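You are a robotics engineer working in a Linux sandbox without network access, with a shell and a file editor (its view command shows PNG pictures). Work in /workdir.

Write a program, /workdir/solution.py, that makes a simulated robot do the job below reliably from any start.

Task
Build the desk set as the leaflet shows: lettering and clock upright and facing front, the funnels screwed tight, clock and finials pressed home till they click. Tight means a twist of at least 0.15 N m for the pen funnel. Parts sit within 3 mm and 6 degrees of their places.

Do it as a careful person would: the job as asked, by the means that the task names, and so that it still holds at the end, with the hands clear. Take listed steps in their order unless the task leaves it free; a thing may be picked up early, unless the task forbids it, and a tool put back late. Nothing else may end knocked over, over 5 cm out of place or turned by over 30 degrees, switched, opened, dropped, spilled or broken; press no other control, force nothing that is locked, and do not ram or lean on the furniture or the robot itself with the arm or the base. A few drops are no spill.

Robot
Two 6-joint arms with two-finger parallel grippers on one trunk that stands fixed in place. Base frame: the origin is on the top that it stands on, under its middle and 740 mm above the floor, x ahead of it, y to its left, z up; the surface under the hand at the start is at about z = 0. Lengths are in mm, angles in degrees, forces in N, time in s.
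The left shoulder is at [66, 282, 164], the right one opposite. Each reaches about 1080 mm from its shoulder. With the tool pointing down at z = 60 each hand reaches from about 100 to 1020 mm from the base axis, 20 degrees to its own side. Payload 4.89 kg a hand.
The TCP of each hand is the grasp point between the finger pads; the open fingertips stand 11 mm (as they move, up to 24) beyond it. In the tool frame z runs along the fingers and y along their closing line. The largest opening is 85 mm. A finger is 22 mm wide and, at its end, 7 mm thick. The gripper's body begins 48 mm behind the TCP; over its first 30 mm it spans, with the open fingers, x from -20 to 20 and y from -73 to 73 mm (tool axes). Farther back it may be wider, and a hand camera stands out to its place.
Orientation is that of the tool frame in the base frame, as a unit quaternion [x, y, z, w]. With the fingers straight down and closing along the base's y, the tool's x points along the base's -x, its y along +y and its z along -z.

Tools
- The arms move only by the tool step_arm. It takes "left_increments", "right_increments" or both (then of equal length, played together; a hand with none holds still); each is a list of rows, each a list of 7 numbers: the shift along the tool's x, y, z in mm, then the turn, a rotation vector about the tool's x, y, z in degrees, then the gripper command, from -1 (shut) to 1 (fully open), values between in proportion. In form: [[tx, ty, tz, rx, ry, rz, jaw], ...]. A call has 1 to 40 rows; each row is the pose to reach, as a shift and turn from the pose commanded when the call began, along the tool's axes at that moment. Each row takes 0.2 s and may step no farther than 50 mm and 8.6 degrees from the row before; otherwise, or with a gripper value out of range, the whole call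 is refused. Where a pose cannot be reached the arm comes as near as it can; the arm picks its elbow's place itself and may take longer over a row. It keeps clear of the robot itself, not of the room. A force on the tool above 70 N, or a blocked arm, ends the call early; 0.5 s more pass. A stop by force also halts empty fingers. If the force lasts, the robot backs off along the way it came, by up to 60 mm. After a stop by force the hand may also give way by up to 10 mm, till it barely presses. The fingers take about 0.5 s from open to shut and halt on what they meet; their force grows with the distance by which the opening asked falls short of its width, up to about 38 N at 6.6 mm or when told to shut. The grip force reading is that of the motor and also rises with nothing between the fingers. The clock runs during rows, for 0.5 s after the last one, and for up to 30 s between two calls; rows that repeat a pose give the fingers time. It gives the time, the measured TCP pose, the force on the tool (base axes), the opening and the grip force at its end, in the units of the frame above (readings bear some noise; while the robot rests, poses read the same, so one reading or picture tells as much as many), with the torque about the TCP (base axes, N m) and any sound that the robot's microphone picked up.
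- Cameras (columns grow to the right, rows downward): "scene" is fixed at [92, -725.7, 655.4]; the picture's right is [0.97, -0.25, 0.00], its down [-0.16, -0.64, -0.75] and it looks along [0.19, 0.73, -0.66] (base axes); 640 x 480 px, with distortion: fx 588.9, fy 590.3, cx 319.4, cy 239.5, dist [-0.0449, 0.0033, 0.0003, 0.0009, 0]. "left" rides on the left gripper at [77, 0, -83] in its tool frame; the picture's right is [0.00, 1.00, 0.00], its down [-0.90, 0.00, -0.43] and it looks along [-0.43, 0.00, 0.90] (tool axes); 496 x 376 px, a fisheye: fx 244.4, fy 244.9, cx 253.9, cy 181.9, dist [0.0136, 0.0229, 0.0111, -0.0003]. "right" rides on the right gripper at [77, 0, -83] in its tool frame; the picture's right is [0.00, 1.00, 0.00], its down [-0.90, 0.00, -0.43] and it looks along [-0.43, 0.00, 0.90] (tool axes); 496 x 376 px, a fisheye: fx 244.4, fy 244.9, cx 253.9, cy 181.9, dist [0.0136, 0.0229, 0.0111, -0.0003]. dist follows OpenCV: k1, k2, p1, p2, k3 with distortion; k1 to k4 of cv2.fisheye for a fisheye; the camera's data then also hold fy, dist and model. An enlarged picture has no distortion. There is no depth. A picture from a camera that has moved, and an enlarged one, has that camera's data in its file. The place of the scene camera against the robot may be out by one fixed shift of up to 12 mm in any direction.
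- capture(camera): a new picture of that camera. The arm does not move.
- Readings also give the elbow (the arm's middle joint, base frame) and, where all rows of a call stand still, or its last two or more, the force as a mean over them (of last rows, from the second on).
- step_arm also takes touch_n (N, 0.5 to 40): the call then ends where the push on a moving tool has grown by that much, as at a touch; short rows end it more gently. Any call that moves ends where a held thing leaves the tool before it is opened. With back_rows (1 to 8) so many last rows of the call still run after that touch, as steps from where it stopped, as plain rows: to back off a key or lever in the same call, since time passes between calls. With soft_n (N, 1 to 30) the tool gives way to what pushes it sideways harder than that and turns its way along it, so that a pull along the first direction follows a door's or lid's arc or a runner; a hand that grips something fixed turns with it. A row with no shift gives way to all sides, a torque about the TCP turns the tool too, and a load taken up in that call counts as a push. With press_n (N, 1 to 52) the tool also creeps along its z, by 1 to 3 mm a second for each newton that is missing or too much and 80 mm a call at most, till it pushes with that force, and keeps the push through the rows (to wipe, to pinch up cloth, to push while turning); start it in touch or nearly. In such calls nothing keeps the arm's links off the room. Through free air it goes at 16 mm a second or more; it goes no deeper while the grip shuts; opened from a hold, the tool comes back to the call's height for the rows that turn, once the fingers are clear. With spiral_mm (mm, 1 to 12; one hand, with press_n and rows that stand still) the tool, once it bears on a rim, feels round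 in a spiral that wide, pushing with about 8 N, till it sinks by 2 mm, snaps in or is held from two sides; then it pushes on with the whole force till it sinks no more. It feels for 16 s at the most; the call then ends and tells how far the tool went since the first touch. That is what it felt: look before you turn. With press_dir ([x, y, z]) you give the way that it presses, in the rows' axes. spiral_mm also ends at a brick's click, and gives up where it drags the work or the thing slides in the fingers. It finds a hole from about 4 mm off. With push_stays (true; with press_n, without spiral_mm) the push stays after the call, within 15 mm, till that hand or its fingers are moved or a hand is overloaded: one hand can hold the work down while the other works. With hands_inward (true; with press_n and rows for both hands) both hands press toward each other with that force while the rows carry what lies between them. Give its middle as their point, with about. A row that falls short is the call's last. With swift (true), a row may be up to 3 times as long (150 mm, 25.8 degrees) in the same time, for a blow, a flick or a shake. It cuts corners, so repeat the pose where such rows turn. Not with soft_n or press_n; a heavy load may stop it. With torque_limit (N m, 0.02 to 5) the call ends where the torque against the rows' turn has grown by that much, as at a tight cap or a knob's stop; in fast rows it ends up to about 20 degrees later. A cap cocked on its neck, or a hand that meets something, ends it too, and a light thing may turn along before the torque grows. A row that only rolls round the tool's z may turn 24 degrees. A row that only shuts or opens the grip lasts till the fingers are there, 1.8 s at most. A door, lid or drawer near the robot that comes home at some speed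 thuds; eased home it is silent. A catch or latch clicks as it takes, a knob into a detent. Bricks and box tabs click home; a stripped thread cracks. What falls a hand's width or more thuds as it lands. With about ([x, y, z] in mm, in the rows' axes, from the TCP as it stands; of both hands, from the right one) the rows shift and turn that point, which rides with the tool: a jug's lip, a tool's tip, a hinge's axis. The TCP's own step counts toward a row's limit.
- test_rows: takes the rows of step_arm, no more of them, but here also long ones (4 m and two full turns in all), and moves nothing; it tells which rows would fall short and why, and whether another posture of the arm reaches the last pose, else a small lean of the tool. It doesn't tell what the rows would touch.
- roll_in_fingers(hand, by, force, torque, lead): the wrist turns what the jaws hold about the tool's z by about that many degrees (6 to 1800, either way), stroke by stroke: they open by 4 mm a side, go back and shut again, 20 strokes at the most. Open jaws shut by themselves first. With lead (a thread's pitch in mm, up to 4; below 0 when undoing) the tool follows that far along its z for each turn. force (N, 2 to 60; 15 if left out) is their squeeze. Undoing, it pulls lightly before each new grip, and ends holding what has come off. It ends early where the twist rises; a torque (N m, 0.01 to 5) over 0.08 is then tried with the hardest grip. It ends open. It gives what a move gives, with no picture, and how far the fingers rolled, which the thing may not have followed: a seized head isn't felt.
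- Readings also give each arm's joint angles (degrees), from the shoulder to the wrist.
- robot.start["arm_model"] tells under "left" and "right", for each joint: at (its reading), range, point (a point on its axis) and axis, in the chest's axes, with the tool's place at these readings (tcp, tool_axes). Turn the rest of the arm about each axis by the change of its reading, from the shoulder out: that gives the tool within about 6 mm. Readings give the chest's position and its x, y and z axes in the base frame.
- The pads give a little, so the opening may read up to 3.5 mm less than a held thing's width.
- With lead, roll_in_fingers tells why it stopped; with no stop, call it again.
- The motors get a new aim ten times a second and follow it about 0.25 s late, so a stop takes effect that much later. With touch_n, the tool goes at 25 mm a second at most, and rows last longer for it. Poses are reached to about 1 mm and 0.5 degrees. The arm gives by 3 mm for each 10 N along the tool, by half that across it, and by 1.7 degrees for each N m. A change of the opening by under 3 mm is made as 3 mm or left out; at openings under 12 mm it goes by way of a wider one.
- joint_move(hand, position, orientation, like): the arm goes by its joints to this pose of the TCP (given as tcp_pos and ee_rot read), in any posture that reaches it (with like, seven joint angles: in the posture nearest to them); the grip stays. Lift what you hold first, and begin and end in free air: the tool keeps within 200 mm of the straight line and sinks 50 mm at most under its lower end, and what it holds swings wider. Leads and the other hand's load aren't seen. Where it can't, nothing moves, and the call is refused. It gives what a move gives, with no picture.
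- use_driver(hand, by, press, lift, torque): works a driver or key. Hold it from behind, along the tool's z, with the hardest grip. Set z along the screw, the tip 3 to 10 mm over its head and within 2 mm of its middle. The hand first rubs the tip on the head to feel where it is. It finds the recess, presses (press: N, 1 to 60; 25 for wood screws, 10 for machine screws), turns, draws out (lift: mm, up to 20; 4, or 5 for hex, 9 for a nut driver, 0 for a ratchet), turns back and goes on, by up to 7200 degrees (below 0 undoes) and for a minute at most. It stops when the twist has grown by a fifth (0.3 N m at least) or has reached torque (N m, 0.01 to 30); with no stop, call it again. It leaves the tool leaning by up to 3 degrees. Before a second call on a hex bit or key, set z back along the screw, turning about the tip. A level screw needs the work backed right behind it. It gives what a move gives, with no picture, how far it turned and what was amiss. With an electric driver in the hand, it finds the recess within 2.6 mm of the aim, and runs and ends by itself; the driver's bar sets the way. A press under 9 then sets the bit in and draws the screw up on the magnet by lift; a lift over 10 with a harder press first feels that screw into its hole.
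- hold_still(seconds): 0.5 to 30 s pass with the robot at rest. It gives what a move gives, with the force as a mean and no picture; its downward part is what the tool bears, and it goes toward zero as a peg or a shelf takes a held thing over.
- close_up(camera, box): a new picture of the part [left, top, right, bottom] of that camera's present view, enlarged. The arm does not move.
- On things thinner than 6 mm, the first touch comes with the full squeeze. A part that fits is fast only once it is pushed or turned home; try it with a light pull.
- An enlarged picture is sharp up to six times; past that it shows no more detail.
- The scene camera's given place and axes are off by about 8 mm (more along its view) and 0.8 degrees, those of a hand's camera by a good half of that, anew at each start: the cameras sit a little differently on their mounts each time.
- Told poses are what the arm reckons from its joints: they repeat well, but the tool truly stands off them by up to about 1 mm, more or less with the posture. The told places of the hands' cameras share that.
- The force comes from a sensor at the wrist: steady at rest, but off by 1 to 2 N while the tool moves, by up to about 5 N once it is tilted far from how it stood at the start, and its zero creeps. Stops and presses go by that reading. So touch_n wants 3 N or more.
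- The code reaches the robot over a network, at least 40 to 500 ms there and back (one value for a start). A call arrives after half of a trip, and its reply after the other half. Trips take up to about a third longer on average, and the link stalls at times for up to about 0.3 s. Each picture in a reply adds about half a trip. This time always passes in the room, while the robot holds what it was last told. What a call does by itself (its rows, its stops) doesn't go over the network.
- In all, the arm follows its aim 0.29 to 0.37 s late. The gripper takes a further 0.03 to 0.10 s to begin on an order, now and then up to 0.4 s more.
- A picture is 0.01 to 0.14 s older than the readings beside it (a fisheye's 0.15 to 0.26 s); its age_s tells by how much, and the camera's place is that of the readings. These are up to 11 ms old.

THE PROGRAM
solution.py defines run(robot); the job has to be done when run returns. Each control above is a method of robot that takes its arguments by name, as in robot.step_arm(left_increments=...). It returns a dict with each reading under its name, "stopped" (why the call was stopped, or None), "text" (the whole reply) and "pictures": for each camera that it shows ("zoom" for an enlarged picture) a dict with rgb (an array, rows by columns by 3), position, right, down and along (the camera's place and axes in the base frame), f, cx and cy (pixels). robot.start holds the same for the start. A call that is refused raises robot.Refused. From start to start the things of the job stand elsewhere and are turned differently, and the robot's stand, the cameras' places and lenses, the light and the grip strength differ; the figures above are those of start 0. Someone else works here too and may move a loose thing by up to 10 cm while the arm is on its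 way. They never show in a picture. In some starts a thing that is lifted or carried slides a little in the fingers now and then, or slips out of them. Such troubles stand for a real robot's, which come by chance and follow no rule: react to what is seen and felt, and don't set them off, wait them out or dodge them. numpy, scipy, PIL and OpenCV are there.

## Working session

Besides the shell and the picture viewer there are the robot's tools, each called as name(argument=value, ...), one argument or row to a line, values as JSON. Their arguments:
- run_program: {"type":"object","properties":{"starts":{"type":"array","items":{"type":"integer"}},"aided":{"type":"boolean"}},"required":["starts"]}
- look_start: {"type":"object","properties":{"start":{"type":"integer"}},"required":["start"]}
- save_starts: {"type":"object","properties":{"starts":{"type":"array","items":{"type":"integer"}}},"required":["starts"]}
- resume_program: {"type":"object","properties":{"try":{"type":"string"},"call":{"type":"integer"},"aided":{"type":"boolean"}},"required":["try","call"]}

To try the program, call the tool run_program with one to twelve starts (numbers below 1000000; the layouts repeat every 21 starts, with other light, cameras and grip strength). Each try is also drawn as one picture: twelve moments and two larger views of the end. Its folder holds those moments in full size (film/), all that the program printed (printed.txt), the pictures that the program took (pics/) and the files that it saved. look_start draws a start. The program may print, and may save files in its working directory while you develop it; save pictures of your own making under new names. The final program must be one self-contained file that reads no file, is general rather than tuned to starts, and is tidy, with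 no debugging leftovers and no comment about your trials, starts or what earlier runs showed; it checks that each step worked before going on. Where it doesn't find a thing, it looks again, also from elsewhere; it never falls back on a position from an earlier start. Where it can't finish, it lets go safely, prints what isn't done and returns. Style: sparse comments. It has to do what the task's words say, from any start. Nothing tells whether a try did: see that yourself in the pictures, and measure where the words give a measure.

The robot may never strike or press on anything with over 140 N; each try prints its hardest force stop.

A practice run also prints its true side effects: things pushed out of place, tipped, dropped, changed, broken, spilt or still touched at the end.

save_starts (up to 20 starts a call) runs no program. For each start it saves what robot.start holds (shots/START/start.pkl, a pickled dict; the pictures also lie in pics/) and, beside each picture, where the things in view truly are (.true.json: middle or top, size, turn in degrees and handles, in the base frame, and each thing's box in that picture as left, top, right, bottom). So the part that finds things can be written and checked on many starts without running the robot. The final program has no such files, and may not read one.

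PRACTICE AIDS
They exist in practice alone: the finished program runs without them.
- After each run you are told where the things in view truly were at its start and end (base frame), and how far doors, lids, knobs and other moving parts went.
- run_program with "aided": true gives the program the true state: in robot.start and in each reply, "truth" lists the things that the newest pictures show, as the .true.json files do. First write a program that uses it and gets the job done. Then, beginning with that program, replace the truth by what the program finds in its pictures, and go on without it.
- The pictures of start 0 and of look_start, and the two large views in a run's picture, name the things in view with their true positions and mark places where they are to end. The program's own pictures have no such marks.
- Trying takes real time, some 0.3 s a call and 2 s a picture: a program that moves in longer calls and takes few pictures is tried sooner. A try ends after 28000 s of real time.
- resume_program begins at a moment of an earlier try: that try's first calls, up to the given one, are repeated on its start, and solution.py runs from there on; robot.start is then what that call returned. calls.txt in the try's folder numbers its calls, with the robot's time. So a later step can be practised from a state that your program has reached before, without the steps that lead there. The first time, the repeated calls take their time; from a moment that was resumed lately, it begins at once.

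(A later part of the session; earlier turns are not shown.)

```bash
cd /workdir && sed -n '/ sign right cost/,$p' runs/029_start4/printed.txt | cut -c1-175 | grep -v -E "  (base|above) |ckpt" | head -130
```

```text
 384 sign right cost 6 tilt 0 to place
 390   pre-grasp [ 0.06  0.4  -0.11  0.13  0.15  0.04] share 1.00
 393   feel None left 0.33 off [ 0.02 -0.04 -0.33  0.32  0.02  0.1 ] F [-0.9  0.  -0.2] 
 395   width 2.2 20.6 F [-0.3  0.7  0.6]
 400   host [ 0.22 -0.11 -0.01  0.13  0.37 -0.31] share 0.79
 400   host [ 0.2  -0.08 -0.04  0.12  0.18  0.03] share 0.73
 402   load [ 0.1   0.11  0.69 -0.04 -0.93  0.27] share 1.00 2.2
 402   host [ 0.24  0.06  0.    0.07  0.32 -0.2 ] share 0.53
 402   host [ 0.09 -0.18 -0.06 -0.09 -0.12 -0.21] share 0.76
 404   load [ 0.12  0.04 -0.19 -0.04  0.15 -0.  ] share 0.95 2.2
 404   host [ 0.24 -0.27  0.01  0.17  0.17 -0.39] share 0.57
 404   host [ 0.02 -0.43 -0.16 -0.33 -0.09 -0.11] share 0.77
 404   corner 1.0 0 [41.43  0.07  2.34]
 407   dip None [41.36  0.01 -3.36] [-0.4  0.4 -0.5] [-0.07 -0.07  0.01]
 410   load [-0.33 -0.    0.38  0.01 -0.32  0.03] share 0.96 2.2
 410   host [ 0.22  0.18 -0.01  0.36  0.4  -0.05] share 0.51
 410   host [ 0.01 -0.35 -0.42 -0.32 -1.4  -0.49] share 0.78
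 410   corner -1.0 0 [-41.96  -0.49   1.74]
 412   load [-0.31 -0.02  0.33  0.06 -0.35  0.  ] share 0.98 2.2
 412   host [ 0.19  0.18  0.    0.51  0.58 -0.2 ] share 0.49
 412   host [ 0.05 -0.26 -0.46 -0.23 -1.6  -0.73] share 0.83
 412   corner -1.0 0 [-42.26  -0.31   1.86]
 414   load [-0.22  0.02  0.3  -0.02 -0.2  -0.03] share 0.97 2.2
 414   host [ 0.19  0.18  0.    0.47  0.59 -0.2 ] share 0.54
 414   host [ 0.04 -0.22 -0.45 -0.56 -1.58 -0.49] share 0.84
 414   corner -1.0 0 [-42.57  -0.32   1.45]
 416   load [-0.08 -0.02  0.12 -0.04 -0.08  0.01] share 0.97 2.2
 416   host [ 0.18  0.13  0.01  0.47  0.48 -0.24] share 0.54
 416   host [ 0.1  -0.15 -0.38 -0.18 -1.37 -0.81] share 0.75
 416   corner -1.0 0 [-41.88   0.08   4.09]
 418   dip stopped in row 7 (right hand): the force on the tool changed by as much as was asked; the commanded pose now lies on the row's line, as far along as the tool got [-
 420   load [ 0.01  0.01  0.19 -0.01  2.75 -0.02] share 0.98 2.2
 420   host [ 0.17  0.14  0.01  0.32  0.44 -0.2 ] share 0.49
 420   host [ 0.   -0.29 -0.07 -0.29  0.06 -0.1 ] share 0.73
 420   corner -1.0 0 [-40.37  -0.36   0.18]
 421   load [-0.1   0.    0.06 -0.05 -0.03  0.01] share 1.00 2.2
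 421   host [ 0.22  0.09  0.    0.17  0.22 -0.19] share 0.57
 421   host [ 0.07 -0.17 -0.29 -0.07 -0.94 -0.96] share 0.77
 421   corner -1.0 0 [-41.88   0.75   3.11]
 423   load [-0.03  0.   -0.01  0.04  0.89 -0.02] share 1.00 2.2
 423   host [ 0.23  0.07 -0.01  0.23  0.34 -0.24] share 0.48
 423   host [ 0.17 -0.3  -0.11 -0.26 -0.58 -0.35] share 0.79
 423   corner -1.0 0 [-41.26  -0.18   2.06]
 426   dip stopped in row 10 (right hand): the force on the tool changed by as much as was asked; the commanded pose now lies on the row's line, as far along as the tool got [
 428   load [ 0.11 -0.02  1.71  0.04  2.01 -0.02] share 0.97 2.2
 428   host [ 0.24  0.15 -0.01  0.3   0.28 -0.09] share 0.54
 428   host [ 0.01 -0.34 -0.32 -0.53 -0.84 -0.32] share 0.83
 428   corner -1.0 0.5 [-40.07   0.02   0.92]
 430   load [-0.05 -0.02 -2.    0.06  0.66  0.04] share 0.97 2.2
 430   host [ 0.22  0.17 -0.01  0.39  0.32 -0.05] share 0.50
 430   host [-0.03 -0.29 -0.38 -0.14 -0.81 -0.41] share 0.75
 430   corner -1.0 0.5 [-41.07   0.72   3.59]
 432   load [ 0.01 -0.03  0.21  0.03  2.12 -0.01] share 0.97 2.2
 432   host [ 0.22  0.08 -0.    0.27  0.17 -0.06] share 0.48
 432   host [-0.03 -0.28 -0.47 -0.16 -0.91 -0.4 ] share 0.81
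 432   corner -1.0 0.5 [-41.21  -0.34  -0.03]
 434   load [ 0.24  0.03  3.54 -0.01  2.01  0.04] share 0.97 2.2
Trying again: the sign slid in the fingers.
 439   host [ 0.09  0.   -0.02  0.31  0.3   0.17] share 0.73
 439   host [ 0.09 -0.03  0.02 -0.08  0.39 -0.14] share 0.81
 441   load [ 0.18 -0.03 -0.06 -0.07  0.11 -0.07] share 0.98 2.2
 441   host [ 0.1   0.34 -0.    0.71 -0.02  0.29] share 0.73
 441   host [ 0.03 -0.29 -0.17 -0.25 -0.17 -0.11] share 0.80
 443   load [ 0.22  0.02 -0.11 -0.05 -0.04  0.04] share 0.97 2.2
 443   host [ 0.15  0.45 -0.02  1.14  0.    0.13] share 0.73
 443   host [-0.05 -0.63 -0.18 -0.6  -0.14  0.13] share 0.81
 443   corner 1.0 0 [41.2   0.04  2.01]
 446   dip None [41.36  0.16 -3.49] [-1.1 -0.4 -0.3] [ 0.02 -0.15 -0.01]
 449   load [ 0.17 -0.03 -0.09  0.1  -0.26 -0.04] share 0.98 2.2
 449   host [ 0.15  0.59 -0.01  1.06  0.37  0.36] share 0.75
 449   host [-0.06 -0.25 -0.15 -0.16 -0.23  0.03] share 0.80
 449   corner -1.0 0 [-41.85  -0.21   2.74]
 451   load [ 0.15 -0.01 -0.39  0.08  0.38  0.01] share 0.98 2.2
 451   host [ 0.13  0.66 -0.    1.21  0.23  0.42] share 0.75
 451   host [-0.11 -0.41 -0.2  -0.35 -0.14 -0.04] share 0.78
 451   corner -1.0 0 [-41.01   0.43   1.72]
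 453   load [ 0.12  0.01 -0.55 -0.04  0.83  0.  ] share 0.98 2.2
 453   host [ 0.17  0.59 -0.01  0.98  0.07  0.36] share 0.73
 453   host [-0.03 -0.01 -0.18  0.12 -0.21 -0.27] share 0.80
 453   corner -1.0 0 [-42.14  -0.94   2.27]
 455   load [ 0.15  0.   -0.41  0.01  0.32 -0.02] share 0.98 2.2
 455   host [ 0.18  0.66 -0.01  1.08 -0.    0.31] share 0.75
 455   host [-0.05 -0.05 -0.23  0.07 -0.24 -0.3 ] share 0.81
 455   corner -1.0 0 [-40.81   0.08   1.67]
 456   dip stopped in row 4 (right hand): the force on the tool changed by as much as was asked; the commanded pose now lies on the row's line, as far along as the tool got [-
 458   load [ 0.17 -0.01 -0.49 -0.03  0.68  0.01] share 0.98 2.2
 458   host [ 0.16  0.33 -0.01  0.37  0.23  0.41] share 0.73
 458   host [-0.05 -0.22 -0.23 -0.15 -0.21 -0.14] share 0.81
 458   corner -1.0 0 [-41.76   0.3    2.21]
 460   load [ 0.1   0.03 -0.44  0.04  0.49  0.02] share 0.98 2.2
 460   host [ 0.19  0.55 -0.02  0.92  0.02  0.25] share 0.73
 460   host [-0.1  -0.03 -0.26  0.11 -0.24 -0.27] share 0.82
 460   corner -1.0 0 [-41.46   0.16   2.34]
 461   dip stopped in row 4 (right hand): the force on the tool changed by as much as was asked; the commanded pose now lies on the row's line, as far along as the tool got [-
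 463   load [ 0.1   0.01 -0.18 -0.04  0.26 -0.  ] share 0.98 2.2
 463   host [ 0.17  0.51 -0.01  1.11 -0.02  0.19] share 0.72
 463   host [-0.15 -0.29 -0.39 -0.05 -0.37 -0.16] share 0.79
 463   corner -1.0 0.5 [-41.42   1.01   3.1 ]
 465   load [ 0.08 -0.05 -0.15  0.04  1.18 -0.03] share 0.98 2.2
 465   host [ 0.19  0.51 -0.02  1.06  0.06  0.22] share 0.75
 465   host [-0.06 -0.12 -0.25  0.02 -0.29 -0.19] share 0.77
 465   corner -1.0 0.5 [-41.24   0.62   1.93]
 468   dip None [-42.04   0.51  -3.07] [-0.1  1.1  5.1] [-0.21 -0.03 -0.01]
 472   down stopped in row 11 (right hand): the force on the tool changed by as much as was asked; the commanded pose now lies on the row's line, as far along as the tool got 
 475   verify sign [-0.01 -0.09  2.67  0.28 -0.12 -0.03] share 0.73 cover None
 491   examined finial left [0.99] [-0.3   0.82  0.49]
 491   at [ 236.74 -193.78   24.05] axis [0. 0. 1.] yaw 12.4 share 0.98 True
 491 finial left cost 6 tilt 0 to place
 496   pre-grasp [-0.26 -0.2  -0.24 -0.04  0.1   0.84] share 0.99
 500   feel None left -0.02 off [ 0.05  0.8   0.   -0.28 -0.03  0.3 ] F [-0.2 -0.2 -0.1] snap
 501   width 15.8 26.8 F [-0.2 -0.2  0.4]
 506   host [-0.   -0.    0.06  0.65  1.14  0.15] share 1.00
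 508   load [ 0.26  0.66  0.94  0.77 -2.63  0.04] share 0.71 15.8
 508   host [-0.04 -0.15  0.09 -0.01  0.64  0.3 ] share 0.99
 513   slid None False short 0.01 [ 0.53 -0.33  0.01  0.06 -0.03 -0.17] F [0.1 1.1 7.9] 
 516     reply heard snap
 516   press 20 None [ 0.37 -1.28  3.   -0.02  0.05 -0.17] [-0.8  1.9 18.5] snap
 519   verify finial [-0.42  0.28  0.32  0.    0.58 -0.24] share 1.00 cover 0.84
 526   examined finial left [0.99] [-0.38  1.89  0.86]
 526   at [ 238.79 -249.64   24.11] axis [ 0. -0.  1.] yaw 12.6 share 0.99 True
 526 finial left cost 6 tilt 0 to place
 528   pre-grasp [-0.14  0.19 -0.58  0.07  0.06 -0.99] share 0.99
 532   feel None left -0.02 off [-0.07 -0.3   0.02  0.09  0.16  0.36] F [ 0.3  0.  -0.2] snap
 533   width 15.5 26.9 F [ 0.1 -0.4 -0.4]
 538   host [ 0.    0.    0.07 -0.57 -0.51 -0.21] share 0.88
 540   load [ 0.3   0.6   0.19  0.04 -3.14 -0.01] share 0.61 15.5
 540   host [-0.21 -0.25 -0.38  0.04 -2.73 -0.4 ] share 0.86
 546   slid None False short 5.11 [ 0.32 -0.69 -5.11 -0.17  0.16 -0.27] F [-0.8  0.8  7.3] 
 548   slid None False short 5.11 [ 0.22 -0.19 -5.11 -0.06  0.18 -0.27] F [-0.4  0.1  9.2] 
 565     reply the left tool went since the first touch [1.9, -0.3, 0.3]
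```

```bash
cd /workdir && ./py dev/show.py 029_start4 [90,96,100,101,102,103,104,106,107] raw
```

```text
Traceback (most recent call last):
  File "/workdir/dev/show.py", line 22, in <module>
    else: sel.append(ks[int(a)])
                        ~~~^^^
ValueError: invalid literal for int() with base 10: '[90'
```

```bash
cd /workdir && sed -n '/ 565     reply the left tool/,$p' runs/029_start4/printed.txt | cut -c1-175 | grep -v -E "  (base|above) |ckpt" | head -50; ./py dev/show.py 029_start4 90,96,100,101,102,103,104,106,107 raw
```

```text
 565     reply the left tool went since the first touch [1.9, -0.3, 0.3]
 565   slid None True short 5.61 [-1.35 -1.28 -5.7  -0.06 -0.04  1.37] F [-1.4  0.   7.3] 
Trying again: the finial does not go in.
 570   host [ 0.    0.01  0.05 -0.51  0.75 -0.02] share 0.87
 572   load [ 0.58 -0.16  3.29 -0.05  1.97  0.03] share 0.64 15.1
 572   host [-0.06  0.1  -0.06 -0.05 -0.03  0.34] share 0.86
 578   slid None False short -0.22 [-0.71 -0.24  0.2   0.02 -0.28 -0.22] F [0.6 1.  9.6] 
 580   press 20 None [-1.12 -0.62  0.99  0.26 -0.34 -0.1 ] [ 0.9  1.9 18.4] 
 583   press 30 None [-1.72 -1.25  5.68  0.26 -0.34 -0.1 ] [ 2.4  4.3 29.2] 
 585   press 40 None [-2.09 -1.4   5.67  0.44 -0.07  0.01] [-1.   5.6 40.2] 
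Trying again: the finial did not click.
 591   host [ 0.01  0.    0.06 -0.56  0.29 -0.31] share 0.76
 593   load [  0.33  -0.03  -5.21  -2.62 -18.48  -0.93] share 0.49 15.1
Trying again: the finial slid in the fingers.
 598   host [ 0.24 -0.17 -0.02 -0.07  0.1   0.1 ] share 0.91
 600   load [ 0.87  0.28  0.35  2.96 -4.91  1.45] share 0.52 15.1
 600   host [ 0.06  0.13 -0.08  0.21 -0.37  0.11] share 0.73
 606   slid None False short 3.51 [ 0.93 -0.13 -3.43  0.25  0.65 -0.04] F [ 0.9 -1.2  8.9] 
 608   slid None False short 3.51 [ 1.02 -0.17 -3.4   0.41  0.62 -0.  ] F [ 0.5 -1.1  8.8] 
 625     reply the left tool went since the first touch [-0.9, -3.0, -1.4]
 625   slid None True short 2.21 [ 3.46 -0.35 -0.84  0.59  0.62 -0.81] F [ 1.4 -1.8  9.1] 
 627   press 20 None [ 3.48 -0.7  -0.72  0.27  0.99  0.16] [ 0.  -0.2 19.8] 
 630   press 30 None [ 3.8  -1.75 -0.37  0.27  1.13  0.33] [-2.   1.2 30.8] 
 632   press 40 None [ 2.83 -1.53  0.4   0.05  1.26  0.28] [-4.1  2.5 39.2] 
Trying again: the finial did not click.
 637   host [-0.02 -0.01  0.   -0.52 -0.52  0.18] share 0.02
Trying again: the seat of the finial is not where it was.
 642     reply left hand out of reach, approached as far as the arm can row 3 (row 3: the arm would meet the robot's body; short by 5.0 mm and 0.0 degrees)
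 642     balk left [33.2, -25.5, 158.8, 141.7, 67.0, 112.4] [60.3, -37.7, 99.8, 61.8, 90.1, 0.6] 15.1 10.8 gap 322.4 (np.int64(63), np.int64(67)) trunk 60.0
Not done: finial, rosette, rosette, funnel, funnel, pen, pen.
```

View /tmp/o.png

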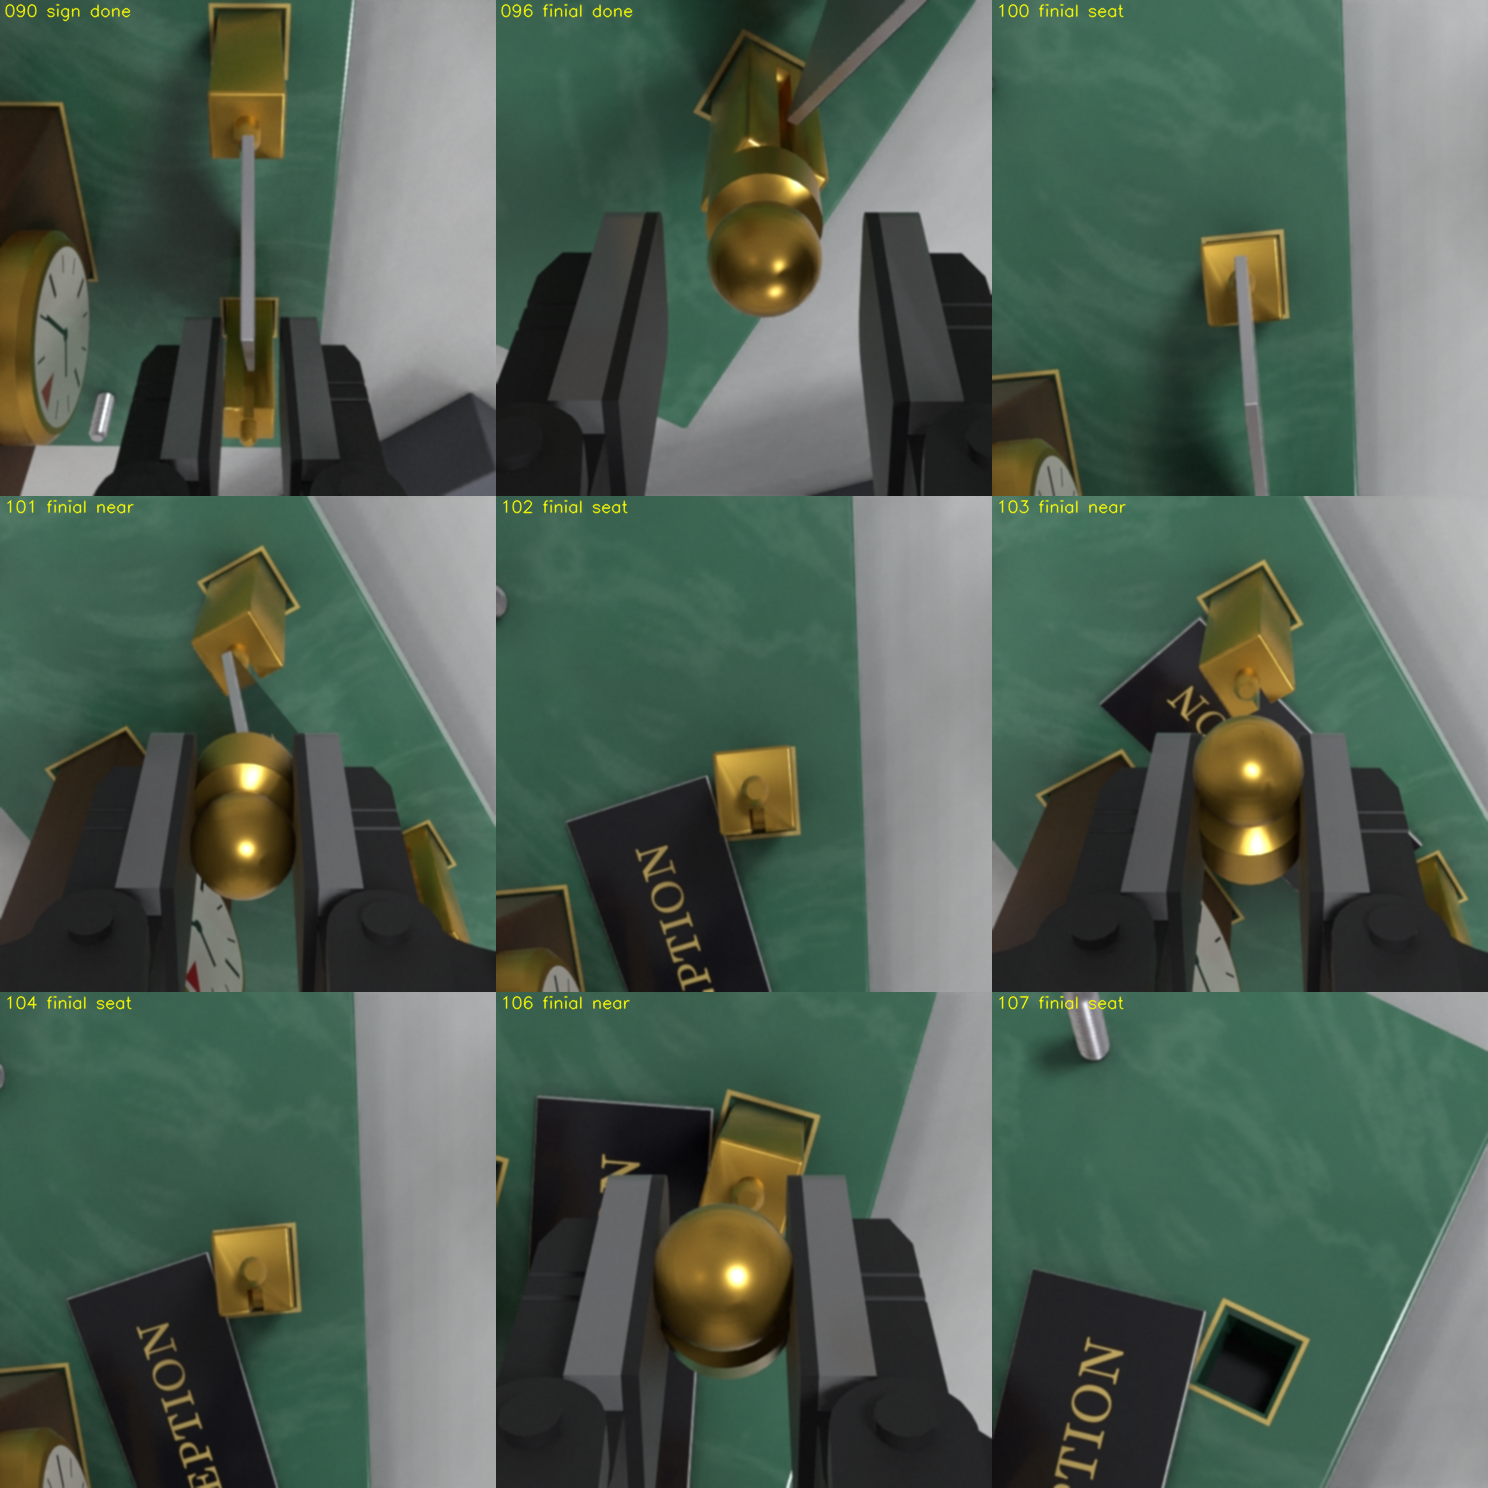

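```bash
cd /workdir && cat dev/show.py; ./py dev/show.py 029_start4 67,68,69,72,73,78,81,88,89
```

```text
from load import *
KINDS={k.name:k for k in vars(S).values() if isinstance(k,Kind)}
def things_of(v):
    out=[]
    for n,T,sunk,held in v.extra['things']:
        t=Thing(KINDS[n],T,sunk); t.isheld=held; t.oriented=True; out.append(t)
    return out
def pic(v,lines=True):
    im=np.ascontiguousarray(np.uint8(np.clip(v.balanced*170,0,255)))
    if lines:
        ts=[t for t in things_of(v) if t.kind not in (RACK,BOARD,NEXT_DOOR,LEAFLET) and v.shows(t.middle,-100)]
        for t in ts:
            for piece,P,at,n,_ in outline(v,v.camera,t.T,t,(np.zeros(im.shape[:2],np.uint8),)*2):
                for a in at[::2]: cv2.circle(im,np.int32(a*8).tolist(),5,(0,255,255),-1,cv2.LINE_AA,3)
    return im
if __name__=='__main__':
    V,H=load(sys.argv[1] if sys.argv[1].endswith('pkl') else glob.glob(f'/workdir/runs/{sys.argv[1]}*')[0]+'/x.pkl')
    if len(sys.argv)<3: print(list(V)); sys.exit()
    ks=list(V); sel=[]
    for a in sys.argv[2].split(','):
        if '-' in a: x,y=a.split('-'); sel+=ks[int(x):int(y)+1]
        else: sel.append(ks[int(a)])
    lines=not(len(sys.argv)>3 and sys.argv[3]=='raw')
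    mont([pic(V[k],lines) for k in sel],'/tmp/o.png',cols=min(len(sel),3 if len(sel)<10 else 4),names=sel)
```

View /tmp/o.png

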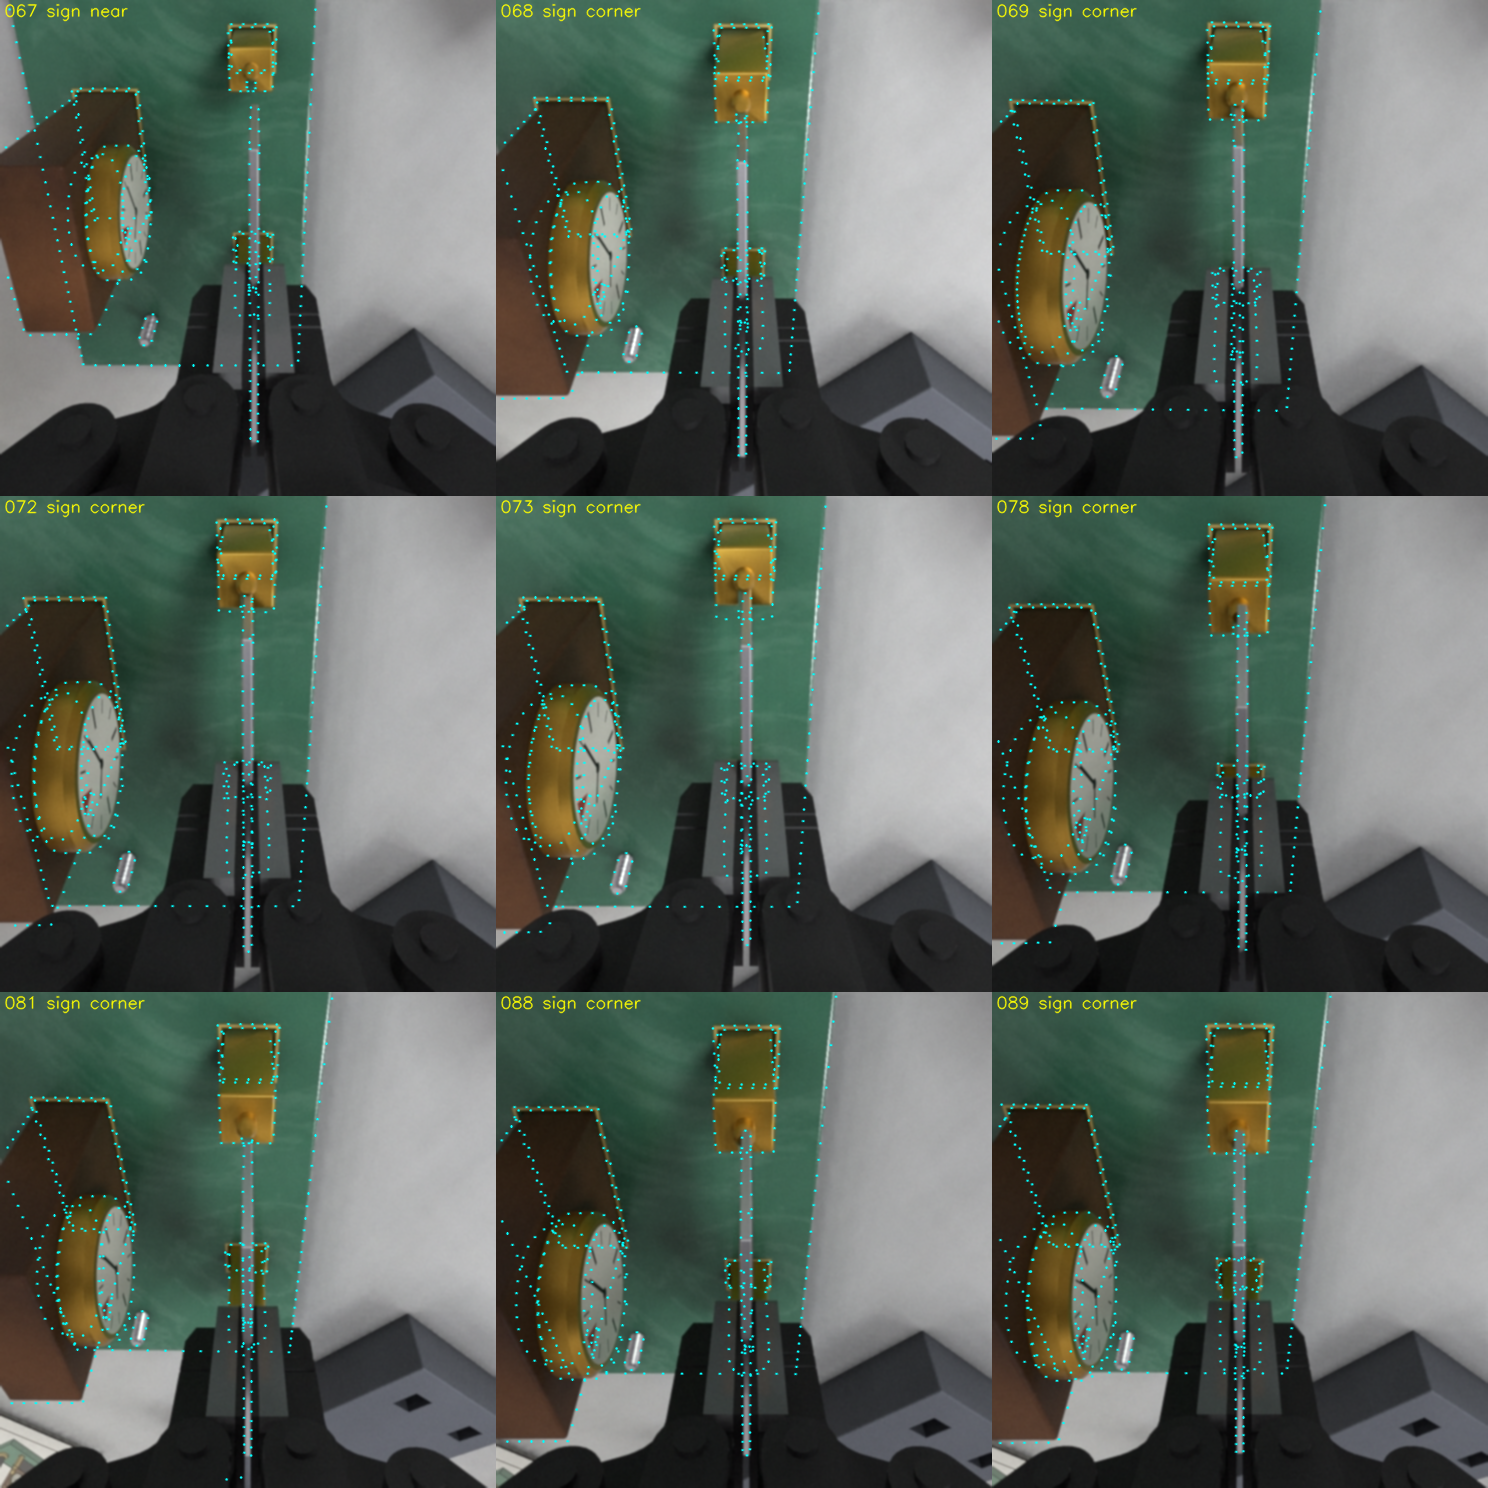

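```bash
cd /workdir && cut -c1-200 runs/029_start6/printed.txt | grep -v -E "  (base|above) |ckpt" | head -50; ./py dev/show.py 029_start6 | tr ',' '\n' | grep -v survey | tr '\n' ' '
```

```text
  72 lens left 6 [-5.97 -1.   -4.81  0.1   0.14 -0.04] [274.5  -20.72  -0.23] -89.95343881483075
 107 lens right 6 [ 1.48  0.3  -3.87  0.33  0.05  0.11] [275.44 -20.83   0.76] -90.10056848360489
 107 found [('base', 275, -21, 20), ('rack', 336, 226, 18), ('sign', 336, 226, 41), ('pillar', 256, 231, 51), ('pillar', 272, 178, 51), ('pen', 399, 272, 81), ('pen', 418, 222, 81), ('board', 351, -25
 139   examined clock case left [0.98] [-1.78  0.16 -0.57]
 139   marks [ 3.    0.   -2.17  0.  ]
 139   at [419.14 -10.99  10.18] axis [-0.98 -0.19 -0.  ] yaw 100.9 share 0.96 True
 139 clock case left cost 56 tilt 45 to [416.  -4.   0.]
 144   pre-grasp [ 0.13  0.28 -0.5   0.05  0.   -0.01] share 0.96
 149   feel None left -0.82 off [-0.05 -0.23  0.83  0.02 -0.35  0.2 ] F [-1.3  0.8  1.8] 
 151   width 56.0 25.7 F [-0.4  1.3  4.1]
Trying again: the clock case slipped.
 187 found [('base', 276, -21, 19), ('rack', 336, 226, 18), ('sign', 336, 226, 41), ('pillar', 256, 231, 51), ('pillar', 272, 178, 51), ('pen', 400, 272, 81), ('pen', 418, 222, 81), ('board', 351, -25
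 209   examined clock case right [1.0] [ 0.4  -0.06  0.83]
 209   marks [-2.02  0.   -1.99  0.  ]
 209   at [407.11  77.03  10.95] axis [ 0.36 -0.93 -0.  ] yaw 21.0 share 1.00 True
 209 clock case right cost 56 tilt 45 to [416.  74.   0.]
 220   pre-grasp [ 0.12  0.81 -0.49  0.19  0.01 -0.  ] share 0.99
 225   feel None left -0.42 off [ 0.47 -0.38  0.42  0.07  0.11 -0.03] F [-1.9 -0.2  1.1] 
 227   width 56.0 25.2 F [-1.6  0.1  1.1]
 240   load [-0.8  -0.29  0.73 -0.72  0.17 -0.4 ] share 0.81 56.0
 245   feel stopped in row 5 (right hand): the force on the tool changed by as much as was asked; the commanded pose now lies on the row's line, as far along as the tool got left 1.62 off [ 1.33  0.11
 260   examined clock case left [0.99] [-0.55 -0.66 -1.28]
 260   marks [-1.1  0.   1.5  0. ]
 260   at [415.29  73.7   43.24] axis [ 0. -0. -1.] yaw 39.3 share 0.96 True
Trying again: there is no way to take the clock case.
 286 found [('base', 275, -21, 19), ('rack', 336, 226, 18), ('sign', 336, 226, 41), ('pillar', 256, 231, 51), ('pillar', 272, 178, 51), ('pen', 399, 272, 81), ('pen', 418, 222, 81), ('board', 351, -25
 311   examined clock case left [1.0] [-0.74  0.03  0.28]
 311   marks [ 0.    1.5   0.   -1.09]
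 311   at [415.25  73.71  43.23] axis [ 0. -0. -1.] yaw 39.4 share 0.96 True
Trying again: there is no way to take the clock case.
 337 found [('base', 276, -21, 20), ('rack', 336, 226, 18), ('sign', 336, 226, 41), ('pillar', 256, 231, 51), ('pillar', 272, 178, 51), ('pen', 400, 272, 81), ('pen', 417, 221, 81), ('board', 351, -25
 362   examined clock case left [1.0] [-0.48  0.05  0.22]
 362   marks [ 0.    1.5   0.   -1.07]
 362   at [415.29  73.84  43.2 ] axis [ 0. -0. -1.] yaw 39.4 share 0.95 True
Trying again: there is no way to take the clock case.
 389 found [('base', 276, -21, 20), ('rack', 336, 226, 18), ('sign', 336, 226, 41), ('pillar', 256, 231, 51), ('pillar', 272, 178, 51), ('pen', 399, 272, 81), ('pen', 417, 222, 81), ('board', 351, -25
 413   examined clock case left [1.0] [-0.56 -0.12  0.6 ]
 413   marks [ 0.    1.5   0.   -1.06]
 413   at [415.39  73.59  43.41] axis [ 0. -0. -1.] yaw 39.4 share 0.97 True
Trying again: there is no way to take the clock case.
 439 found [('base', 276, -21, 19), ('rack', 336, 226, 18), ('sign', 336, 226, 41), ('pillar', 256, 231, 51), ('pillar', 272, 178, 51), ('pen', 400, 272, 81), ('pen', 417, 222, 81), ('board', 351, -25
 463   examined clock case left [1.0] [-0.71 -0.01  0.38]
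 463   marks [ 0.    1.5   0.   -1.04]
 463   at [415.37  73.75  43.27] axis [ 0. -0. -1.] yaw 39.4 share 0.96 True
Trying again: there is no way to take the clock case.
 489 found [('base', 276, -21, 19), ('rack', 337, 226, 18), ('sign', 337, 226, 41), ('pillar', 256, 231, 51), ('pillar', 272, 178, 51), ('pen', 399, 272, 81), ('pen', 418, 222, 81), ('board', 351, -25
 513   examined clock case left [0.99] [-0.49  0.26  0.15]
 513   marks [ 0.    1.5   0.   -1.03]
 513   at [415.48  73.77  43.28] axis [ 0. -0. -1.] yaw 39.4 share 0.96 True
Trying again: there is no way to take the clock case.
 '018 clock case'  '019 clock case'  '020 clock case pre'  '039 clock case'  '040 clock case'  '041 clock case pre'  '042 clock case lay'  '043 clock case'  '044 clock case'  '063 clock case'  '064 clock case'  '083 clock case'  '084 clock case'  '103 clock case'  '104 clock case'  '123 clock case'  '124 clock case'  '143 clock case'  '144 clock case'  '163 clock case'  '164 clock case'] 
```

```bash
cd /workdir && cat dev/p4_sight.py dev/p3_view.py
```

```text
# ---------------------------------------------------------------- fitting outlines

HIDDEN, OWN = 255, 16


def sketch(view, camera, T, pieces, sunk):
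    """The pieces' outlines in a view, in drawing order, as (piece, corners in the room, corners in the picture)."""
    eye, drawn = apply(inv(T), camera[:3, 3]), []
    for piece in sorted(pieces, key=lambda p: (p.layer, -np.linalg.norm(p.middle - eye))):
        if piece.face is not None and unit(eye - piece.middle) @ piece.face < 0.04:
            continue
        points = apply(T, piece.points)
        if points[:, 2].max() > sunk:
            points[:, 2] = np.maximum(points[:, 2], sunk)
            uv = np.clip(view.project(points, camera), -6000, 6000)
            hull = cv2.convexHull(np.float32(uv), returnPoints=False)[:, 0]
            drawn.append((piece, points[hull], uv[hull]))
    return drawn


def paint(canvas, uv, value, origin=0):
    cv2.fillConvexPoly(canvas, np.int32(np.round((uv - origin) * 8)), int(value), cv2.LINE_8, 3)


def backdrop(view, thing, others):
    """The colours of other things behind this one, and where something stands before it."""
    behind = np.zeros(view.rgb.shape[:2], np.uint8)
    before = np.zeros_like(behind) if thing and thing.holder is view.hand else view.fingers.copy()
    eye = view.camera[:3, 3]
    depth = np.linalg.norm(thing.middle - eye) if thing and not thing.kind.fixture else np.inf
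    for other in others:
        if other is not thing and not other.kind.fixture and view.shows(other.middle_in(view), -300):
            nearer = np.linalg.norm(other.middle_in(view) - eye) < depth
            for piece, _, uv in sketch(view, view.camera, other.pose_in(view), other.pieces, other.sunk):
                paint(*((before, uv, 1) if nearer else (behind, uv, piece.colour)))
    return behind, cv2.dilate(before, np.ones((5, 5), np.uint8))


def outline(view, camera, T, thing, scene):
    """Points on each piece's visible edges: in the room, in the picture, their normals, and if the colour ends there."""
    drawn = sketch(view, camera, T, thing.pieces, thing.sunk)
    canvas, colours = scene[0].copy(), np.arange(256)
    for k, (piece, _, uv) in enumerate(drawn):
        paint(canvas, uv, OWN + k)
        colours[OWN + k] = piece.colour
    canvas[scene[1] > 0] = HIDDEN
    canvas = np.pad(canvas[4:-4, 4:-4], 4, constant_values=HIDDEN)
    found = []
    for k, (piece, points, uv) in enumerate(drawn):
        sides = np.roll(uv, -1, 0) - uv
        ends = np.r_[0, np.cumsum(np.linalg.norm(sides, axis=1))]
        if ends[-1] < 12:
            continue
        count = int(np.clip(ends[-1] / 6, 16, 240))
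        along = (np.arange(count) + 0.5) * ends[-1] / count
        side = np.searchsorted(ends, along) - 1
        share = ((along - ends[side]) / np.diff(ends)[side])[:, None]
        P = points[side] + share * (np.roll(points, -1, 0) - points)[side]
        at, normal = view.project(P, camera), unit(sides[side][:, ::-1] * [1, -1])
        normal *= np.sign(dot(normal, at - uv.mean(0)))
        inner, outer = (canvas[tuple(np.clip(np.round(at + s * normal).astype(int), 0, len(canvas) - 1).T[::-1])]
                        for s in (-1.4, 1.8))
        border = colours[outer] != piece.colour
        keep = (inner == OWN + k) & (outer < OWN + k) & (P[:, 2] > thing.sunk + 0.3)
        keep &= border | (piece.colour == PLAIN) | (piece.face is not None)
        if keep.any():
            found.append((piece, P[keep], at[keep], normal[keep], border[keep]))
    return found


def find_edges(view, piece, at, normal, border, reach):
    """For each point, the way in pixels to the edge along its normal, and how surely it is that edge."""
    half = int(np.ceil(reach)) + 4
    steps = np.arange(-half, half + 1.0)
    u, v = np.float32(at.T[:, :, None] + normal.T[:, :, None] * steps)
    colour = cv2.remap(view.balanced, u, v, cv2.INTER_LINEAR, borderMode=cv2.BORDER_REPLICATE)
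    slope = np.linalg.norm(colour[:, 4:-2] - colour[:, 2:-4], axis=2)
    sure = ramp(slope, 0.015, 0.06)
    if piece.colour != PLAIN or piece.against:
        like = cv2.remap(view.mask(piece.against or piece.colour), u, v, cv2.INTER_LINEAR, borderMode=cv2.BORDER_REPLICATE)
        like = like / (-255 if piece.against else 255)
        drop = np.maximum(like[:, :-6] - like[:, 6:], like[:, 1:-5] - like[:, 5:-1])
        sure = sure * np.where(border[:, None] | bool(piece.against), np.clip(2 * drop + 0.1, 0.02, 1), 1)
    score = np.sqrt(slope) * sure * np.exp(-0.7 * (steps[3:-3] / max(reach, 2)) ** 2)
    rows, best = np.arange(len(at)), np.clip(score.argmax(1), 1, score.shape[1] - 2)
    for _ in range(2):
        best = np.clip(best + np.argmax([slope[rows, best + d] for d in (-1, 0, 1)], 0) - 1, 1, score.shape[1] - 2)
    a, b, c = (slope[rows, best + d] for d in (-1, 0, 1))
    return steps[3 + best] + np.clip(0.5 * (c - a) / np.maximum(2 * b - a - c, 1e-6), -1, 1), sure[rows, best]


def fit(thing, views, spread, others=(), reaches=(5, 3, 1.5, 0.8, 0.6), axes=np.eye(3), loose=0.25):
    """The pose that lays the thing's edges on those in the views, and the share of edges that were found.

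    spread tells how far the pose may be from the thing's present one (three shifts and three turns about the axes).
    loose is how far each view but the last may be off. In each view the outline may also be a little fat or lean.
    """
    T, centre = thing.T.copy(), thing.pivot
    scenes = [backdrop(v, thing, others) for v in views]
    both = np.kron(np.eye(2), axes)
    give = np.array([[loose, loose, 0.12]] * (len(views) - 1) + [[0.05, 0.05, 0.12]])
    prior = np.diag(np.r_[np.zeros(6), give.ravel() ** -2.0])
    prior[:6, :6] = both @ np.diag(np.array(spread, float) ** -2) @ both.T
    slips, shares = np.zeros((len(views), 3)), []
    for reach in reaches:
        middle = apply(T, centre)
        H, shares = prior.copy(), []
        g = -prior @ np.r_[middle - apply(thing.T, centre), rotvec(T @ inv(thing.T)), slips.ravel()]
        for k, view in enumerate(views):
            across = np.linalg.svd(unit(middle - view.camera[:3, 3])[None])[2][1:]
            camera, scale = moved(view.camera, -slips[k, :2] @ across), view.scale(middle)
            rows = []
            for piece, P, at, normal, border in outline(view, camera, T, thing, scenes[k]):
                way, sure = find_edges(view, piece, at, normal, border, max(reach * scale, 2))
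                m = np.c_[normal, -dot(normal, at - view.centre) / view.f] @ camera[:3, :3].T
                fat = np.full(len(P), 1.0 if piece.face is None else 0.0)
                error = way * apply(inv(camera), P)[:, 2] / view.f - fat * slips[k, 2]
                rows.append(np.c_[m, np.radians(np.cross(P - middle, m)), m @ across.T, fat, error, sure, 0 * fat + piece.trust])
            if not rows:
                continue
            rows = np.vstack(rows)
            J, (error, sure, trust) = rows[:, :9], rows[:, 9:].T
            noise = 0.07 + 0.35 / scale
            weight = trust * sure / (1 + (error / max(0.45 * reach, 2 * noise)) ** 2) * min(1, 25 / len(rows)) / noise ** 2
            own = np.r_[0:6, 6 + 3 * k:9 + 3 * k]
            H[np.ix_(own, own)] += J.T @ (J * weight[:, None])
            g[own] += J.T @ (weight * error)
            shares.append(np.average((sure > 0.35) * (np.abs(error) < 0.2 + 1.3 / scale), weights=trust) * min(1, len(rows) / 12))
        step = np.linalg.solve(H, g)
        T = frame(middle + step[:3]) @ turn(step[3:6], 1) @ frame(-middle) @ T
        slips += step[6:].reshape(-1, 3)
    return T, float(np.mean(sorted(shares)[len(shares) // 3:])) if shares else 0.0


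def stencil(view, thing, T, scene=None):
    """Weights that pick out the thing's main colour at this pose: their corner, the weights, and the colours drawn."""
    drawn = sketch(view, view.camera, T, thing.pieces, thing.sunk)
    corners = np.vstack([uv for _, _, uv in drawn])
    rim = int(np.clip(2.0 * view.scale(T[:3, 3]), 2, 8))
    low = np.clip(corners.min(0) - rim - 2, 0, len(view.rgb)).astype(int)
    high = np.clip(corners.max(0) + rim + 3, 0, len(view.rgb)).astype(int)
    if np.prod(high - low) < 0.6 * np.prod(np.ptp(corners, axis=0)) + 20:
        return None
    window = np.s_[low[1]:high[1], low[0]:high[0]]
    canvas = np.zeros(high[::-1] - low[::-1], np.uint8) if scene is None else scene[0][window].copy()
    for piece, _, uv in drawn:
        paint(canvas, uv, OWN + piece.colour, low)
    key = thing.kind.colours[0]
    whole = np.count_nonzero(canvas == OWN + key)
    if scene is not None:
        canvas[scene[1][window] > 0] = HIDDEN
    inside = canvas == OWN + key
    if np.count_nonzero(inside) < max(0.4 * whole, 8):
        return None
    border = cv2.dilate(np.uint8(inside), np.ones((2 * rim + 1,) * 2, np.uint8)).astype(bool)
    border &= (canvas % OWN != key) & (canvas != HIDDEN) & (canvas != OWN + PLAIN)
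    return window, np.float32(inside / inside.sum() - border / max(border.sum(), 1)) / 255, canvas


def cover(view, thing, T, scene=None):
    """How well the thing's colours at this pose fill their places in the view and end there; None if it is out of sight."""
    found = stencil(view, thing, T, scene)
    if found is None:
        return None
    window, weights, canvas = found
    key, second = thing.kind.colours
    score = float(np.sum(view.mask(key)[window] * weights))
    if second and np.any(canvas == OWN + second):
        score *= 0.3 + 0.7 * ramp(view.mask(second)[window][canvas == OWN + second].mean(), 30, 170)
    return score


def sampled(layer, view, T, points):
    """A layer of the view at rows of points on a part."""
    return cv2.remap(layer, np.float32(view.project(apply(T, points))), None, cv2.INTER_LINEAR)


def mark_seen(kind, T, view):
    """How much the view speaks for (above zero) or against the part's mark being where this pose puts it."""
    light = np.log(0.1 + view.balanced[..., 1])
    if kind is PILLAR:
        inside, outside = sampled(light, view, T, [[(r, side * y, 52) for r in np.linspace(3.8, 6.2, 6) for side in (1, -1)]
                                                   for y in (0.85, 1.95)])
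        return 3 * abs(np.mean(outside - inside))
    facing = ramp(-unit(apply(inv(T), view.camera[:3, 3]) - kind.middle)[1], 0.15, 0.35)
    if kind is CASE:
        spokes = [[r * heading(a) for r in np.linspace(16, 23, 15)] for a in ANY_ROLL]
        seen = np.median(np.ptp(sampled(light, view, T @ RECESS, spokes), axis=1)) / 0.22
    else:
        letters = [[(x, -1, z) for x in np.linspace(-30, 30, 90)] for z in np.linspace(14, 22, 8)]
        seen = sampled(view.mask(GOLD), view, T, letters).mean() / 20
    return 1.5 * facing * min(seen - 1, 1)


def calibrate(hand, base, views):
    """Finds where the hand's camera truly sits from its views of the base's sockets; returns the base's pose."""
    corners = np.vstack([p.points for p in FRAMES[::2]])
    seen = []
    for view in views:
        marks = Thing(SOCKETS, base.T)
        marks.T = fit(marks, [view], (9, 9, 5, 0.3, 0.3, 2), reaches=(10, 8, 5, 3, 1.5))[0]
        T, share = fit(marks, [view], (5, 5, 5, 2, 2, 2), reaches=(1.5, 1, 0.6, 0.6))
        if share > 0.6:
            seen.append((view, view.project(apply(T, corners))))
    if len(seen) < 4:
        raise Trouble(f'the {hand.name} camera does not see the sockets well enough')
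    spread = np.r_[50, 50, 0.7, 0.15, 0.15, 10, 4, 4, 4, 0.5, 0.5, 0.5, np.tile([0.15, 0.15, 0.15, 0.06, 0.06, 0.06], len(seen))]
    level = upright(base.T[:3, 3] * [1, 1, 0], yaw_of(base.T))

    def errors(x):
        points, lens = apply(level @ twist(x[:6]), corners), LENS @ twist(x[6:12])
        return np.concatenate([x / spread] + [(v.project(points, v.tool @ twist(off) @ lens) - uv).ravel() / 0.12
                                              for (v, uv), off in zip(seen, x[12:].reshape(-1, 6))])

    x = least_squares(errors, np.zeros(len(spread)), max_nfev=12).x
    hand.lens = LENS @ twist(x[6:12])
    return level @ twist(x[:6])


# ---------------------------------------------------------------- pictures

PLAIN, GOLD, WOOD, RED, GREEN, DARK, PALE, SLATE = range(8)


def ramp(value, low, high):
    return np.clip((value - low) / (high - low), 0, 1)


def table_colour(views):
    """The colour of the bare table, which fills most of these views."""
    pixels = np.vstack([v.rgb[::6, ::6].reshape(-1, 3) for v in views]).astype(float) + 1
    light = pixels.sum(1)
    pixels = pixels[light > np.percentile(light, 45)]
    return np.median(pixels / pixels[:, 1:2], axis=0) * np.median(pixels[:, 1])


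class View:
    """An enlarged, undistorted picture with the pose of the tool that took it."""

    def __init__(self, picture, hand):
        self.rgb, self.f = picture['rgb'], picture['f']
        self.centre = np.array([picture['cx'], picture['cy']])
        axes = Rotation.from_matrix(np.c_[picture['right'], picture['down'], picture['along']]).as_matrix()
        told = frame(picture['position'], axes)
        hand.mounts.append(untwist(inv(hand.T @ LENS) @ told))
        self.tool = told @ inv(LENS @ twist(np.mean(hand.mounts[:18], axis=0)))
        self.hand, self.width = hand, hand.width
        self.masks = {}

    @property
    def camera(self):
        return self.tool @ self.hand.lens

    def project(self, points, camera=None):
        c = apply(inv(self.camera if camera is None else camera), points)
        return self.centre + self.f * c[..., :2] / np.maximum(c[..., 2:], 1.0)

    def rays(self, uv):
        d = (np.asarray(uv, float) - self.centre) / self.f
        return unit(np.concatenate([d, np.ones(d.shape[:-1] + (1,))], -1) @ self.camera[:3, :3].T)

    def on_level(self, uv, z):
        d, o = self.rays(uv), self.camera[:3, 3]
        return o + d * (z - o[2]) / np.minimum(d[..., 2:], -1e-3)

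    def scale(self, point):
        """Pixels to the millimetre at this point."""
        return self.f / max(apply(inv(self.camera), point)[2], 20)

    def shows(self, point, margin=0):
        uv = self.project(point)
        return np.all((uv > margin) & (uv < np.array(self.rgb.shape[1::-1]) - margin))

    @property
    def balanced(self):
        if 'rgb' not in self.masks:
            self.masks['rgb'] = cv2.GaussianBlur(self.rgb / self.hand.white, (0, 0), 0.8).astype(np.float32)
        return self.masks['rgb']

    def mask(self, colour):
        """How much each pixel looks like this colour, from 0 to 255."""
        if colour not in self.masks:
            r, g, b = np.moveaxis(self.balanced + 0.05, 2, 0)
            warm, yellow, light = np.log(r / g), np.log(g / b), np.maximum(r, g) - 0.05
            gold = ramp(yellow - 1.3 * np.maximum(np.abs(warm - 0.07) - 0.07, 0), 0.07, 0.22)
            soft = {GOLD: gold,
                    WOOD: ramp(warm, 0.06, 0.17) * ramp(yellow, 0.01, 0.08) * (1 - gold),
                    RED: ramp(warm - yellow, 0.3, 0.65),
                    GREEN: ramp(-warm, 0.08, 0.24) * ramp(yellow, -0.02, 0.06),
                    DARK: ramp(-np.log(light + 0.02), 0.95, 1.35) * ramp(np.abs(warm), 0.3, 0.15),
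                    PALE: ramp(np.minimum(g, b), 0.55, 0.95) * ramp(yellow, 0.3, 0.15),
                    SLATE: ramp(-yellow, 0.025, 0.065) * ramp(light, 0.95, 0.75) * ramp(np.abs(warm), 0.2, 0.12)}
            self.masks.update({k: np.uint8(255 * m) for k, m in soft.items()})
        return self.masks[colour]

    @property
    def fingers(self):
        if 'fingers' not in self.masks:
            self.masks['fingers'] = cover = np.zeros(self.rgb.shape[:2], np.uint8)
            spheres = carried(self.tool, finger_beads(self.width))
            for uv, bead in zip(self.project(spheres[:, :3]), spheres):
                cv2.circle(cover, np.int32(uv).tolist(), int((bead[3] + 1.2) * self.scale(bead[:3])), 1, -1)
        return self.masks['fingers']


def snap(hand, points=None, box=None):
    """Takes a close-up that holds all the points, or the given box of the hand camera's picture."""
    optics = hand.optics
    rows, columns = optics['rgb'].shape[:2]
    if box is None:
        c = apply(inv(hand.T @ hand.lens), points)
        angle = np.arctan2(np.hypot(c[:, 0], c[:, 1]), c[:, 2])
        angle = angle * (1 + sum(k * angle ** (2 * i + 2) for i, k in enumerate(optics['dist'])))
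        uv = [optics['cx'], optics['cy']] + optics['f'] * angle[:, None] * unit(c[:, :2])
        half = min(max(np.ptp(uv, axis=0).max() / 2, 36), rows / 2 - 1)
        middle = np.clip((uv.min(0) + uv.max(0)) / 2, half, [columns - 1 - half, rows - 1 - half])
        box = np.r_[middle - half, middle + half]
    picture = hand.robot.close_up(camera=hand.name, box=[int(v) for v in box])['pictures']['zoom']
    return View(picture, hand)
```

```bash
cd /workdir && ./py dev/show.py 029_start6 18,19,39,40,41,42,43,44
```

```text
(no output)
```

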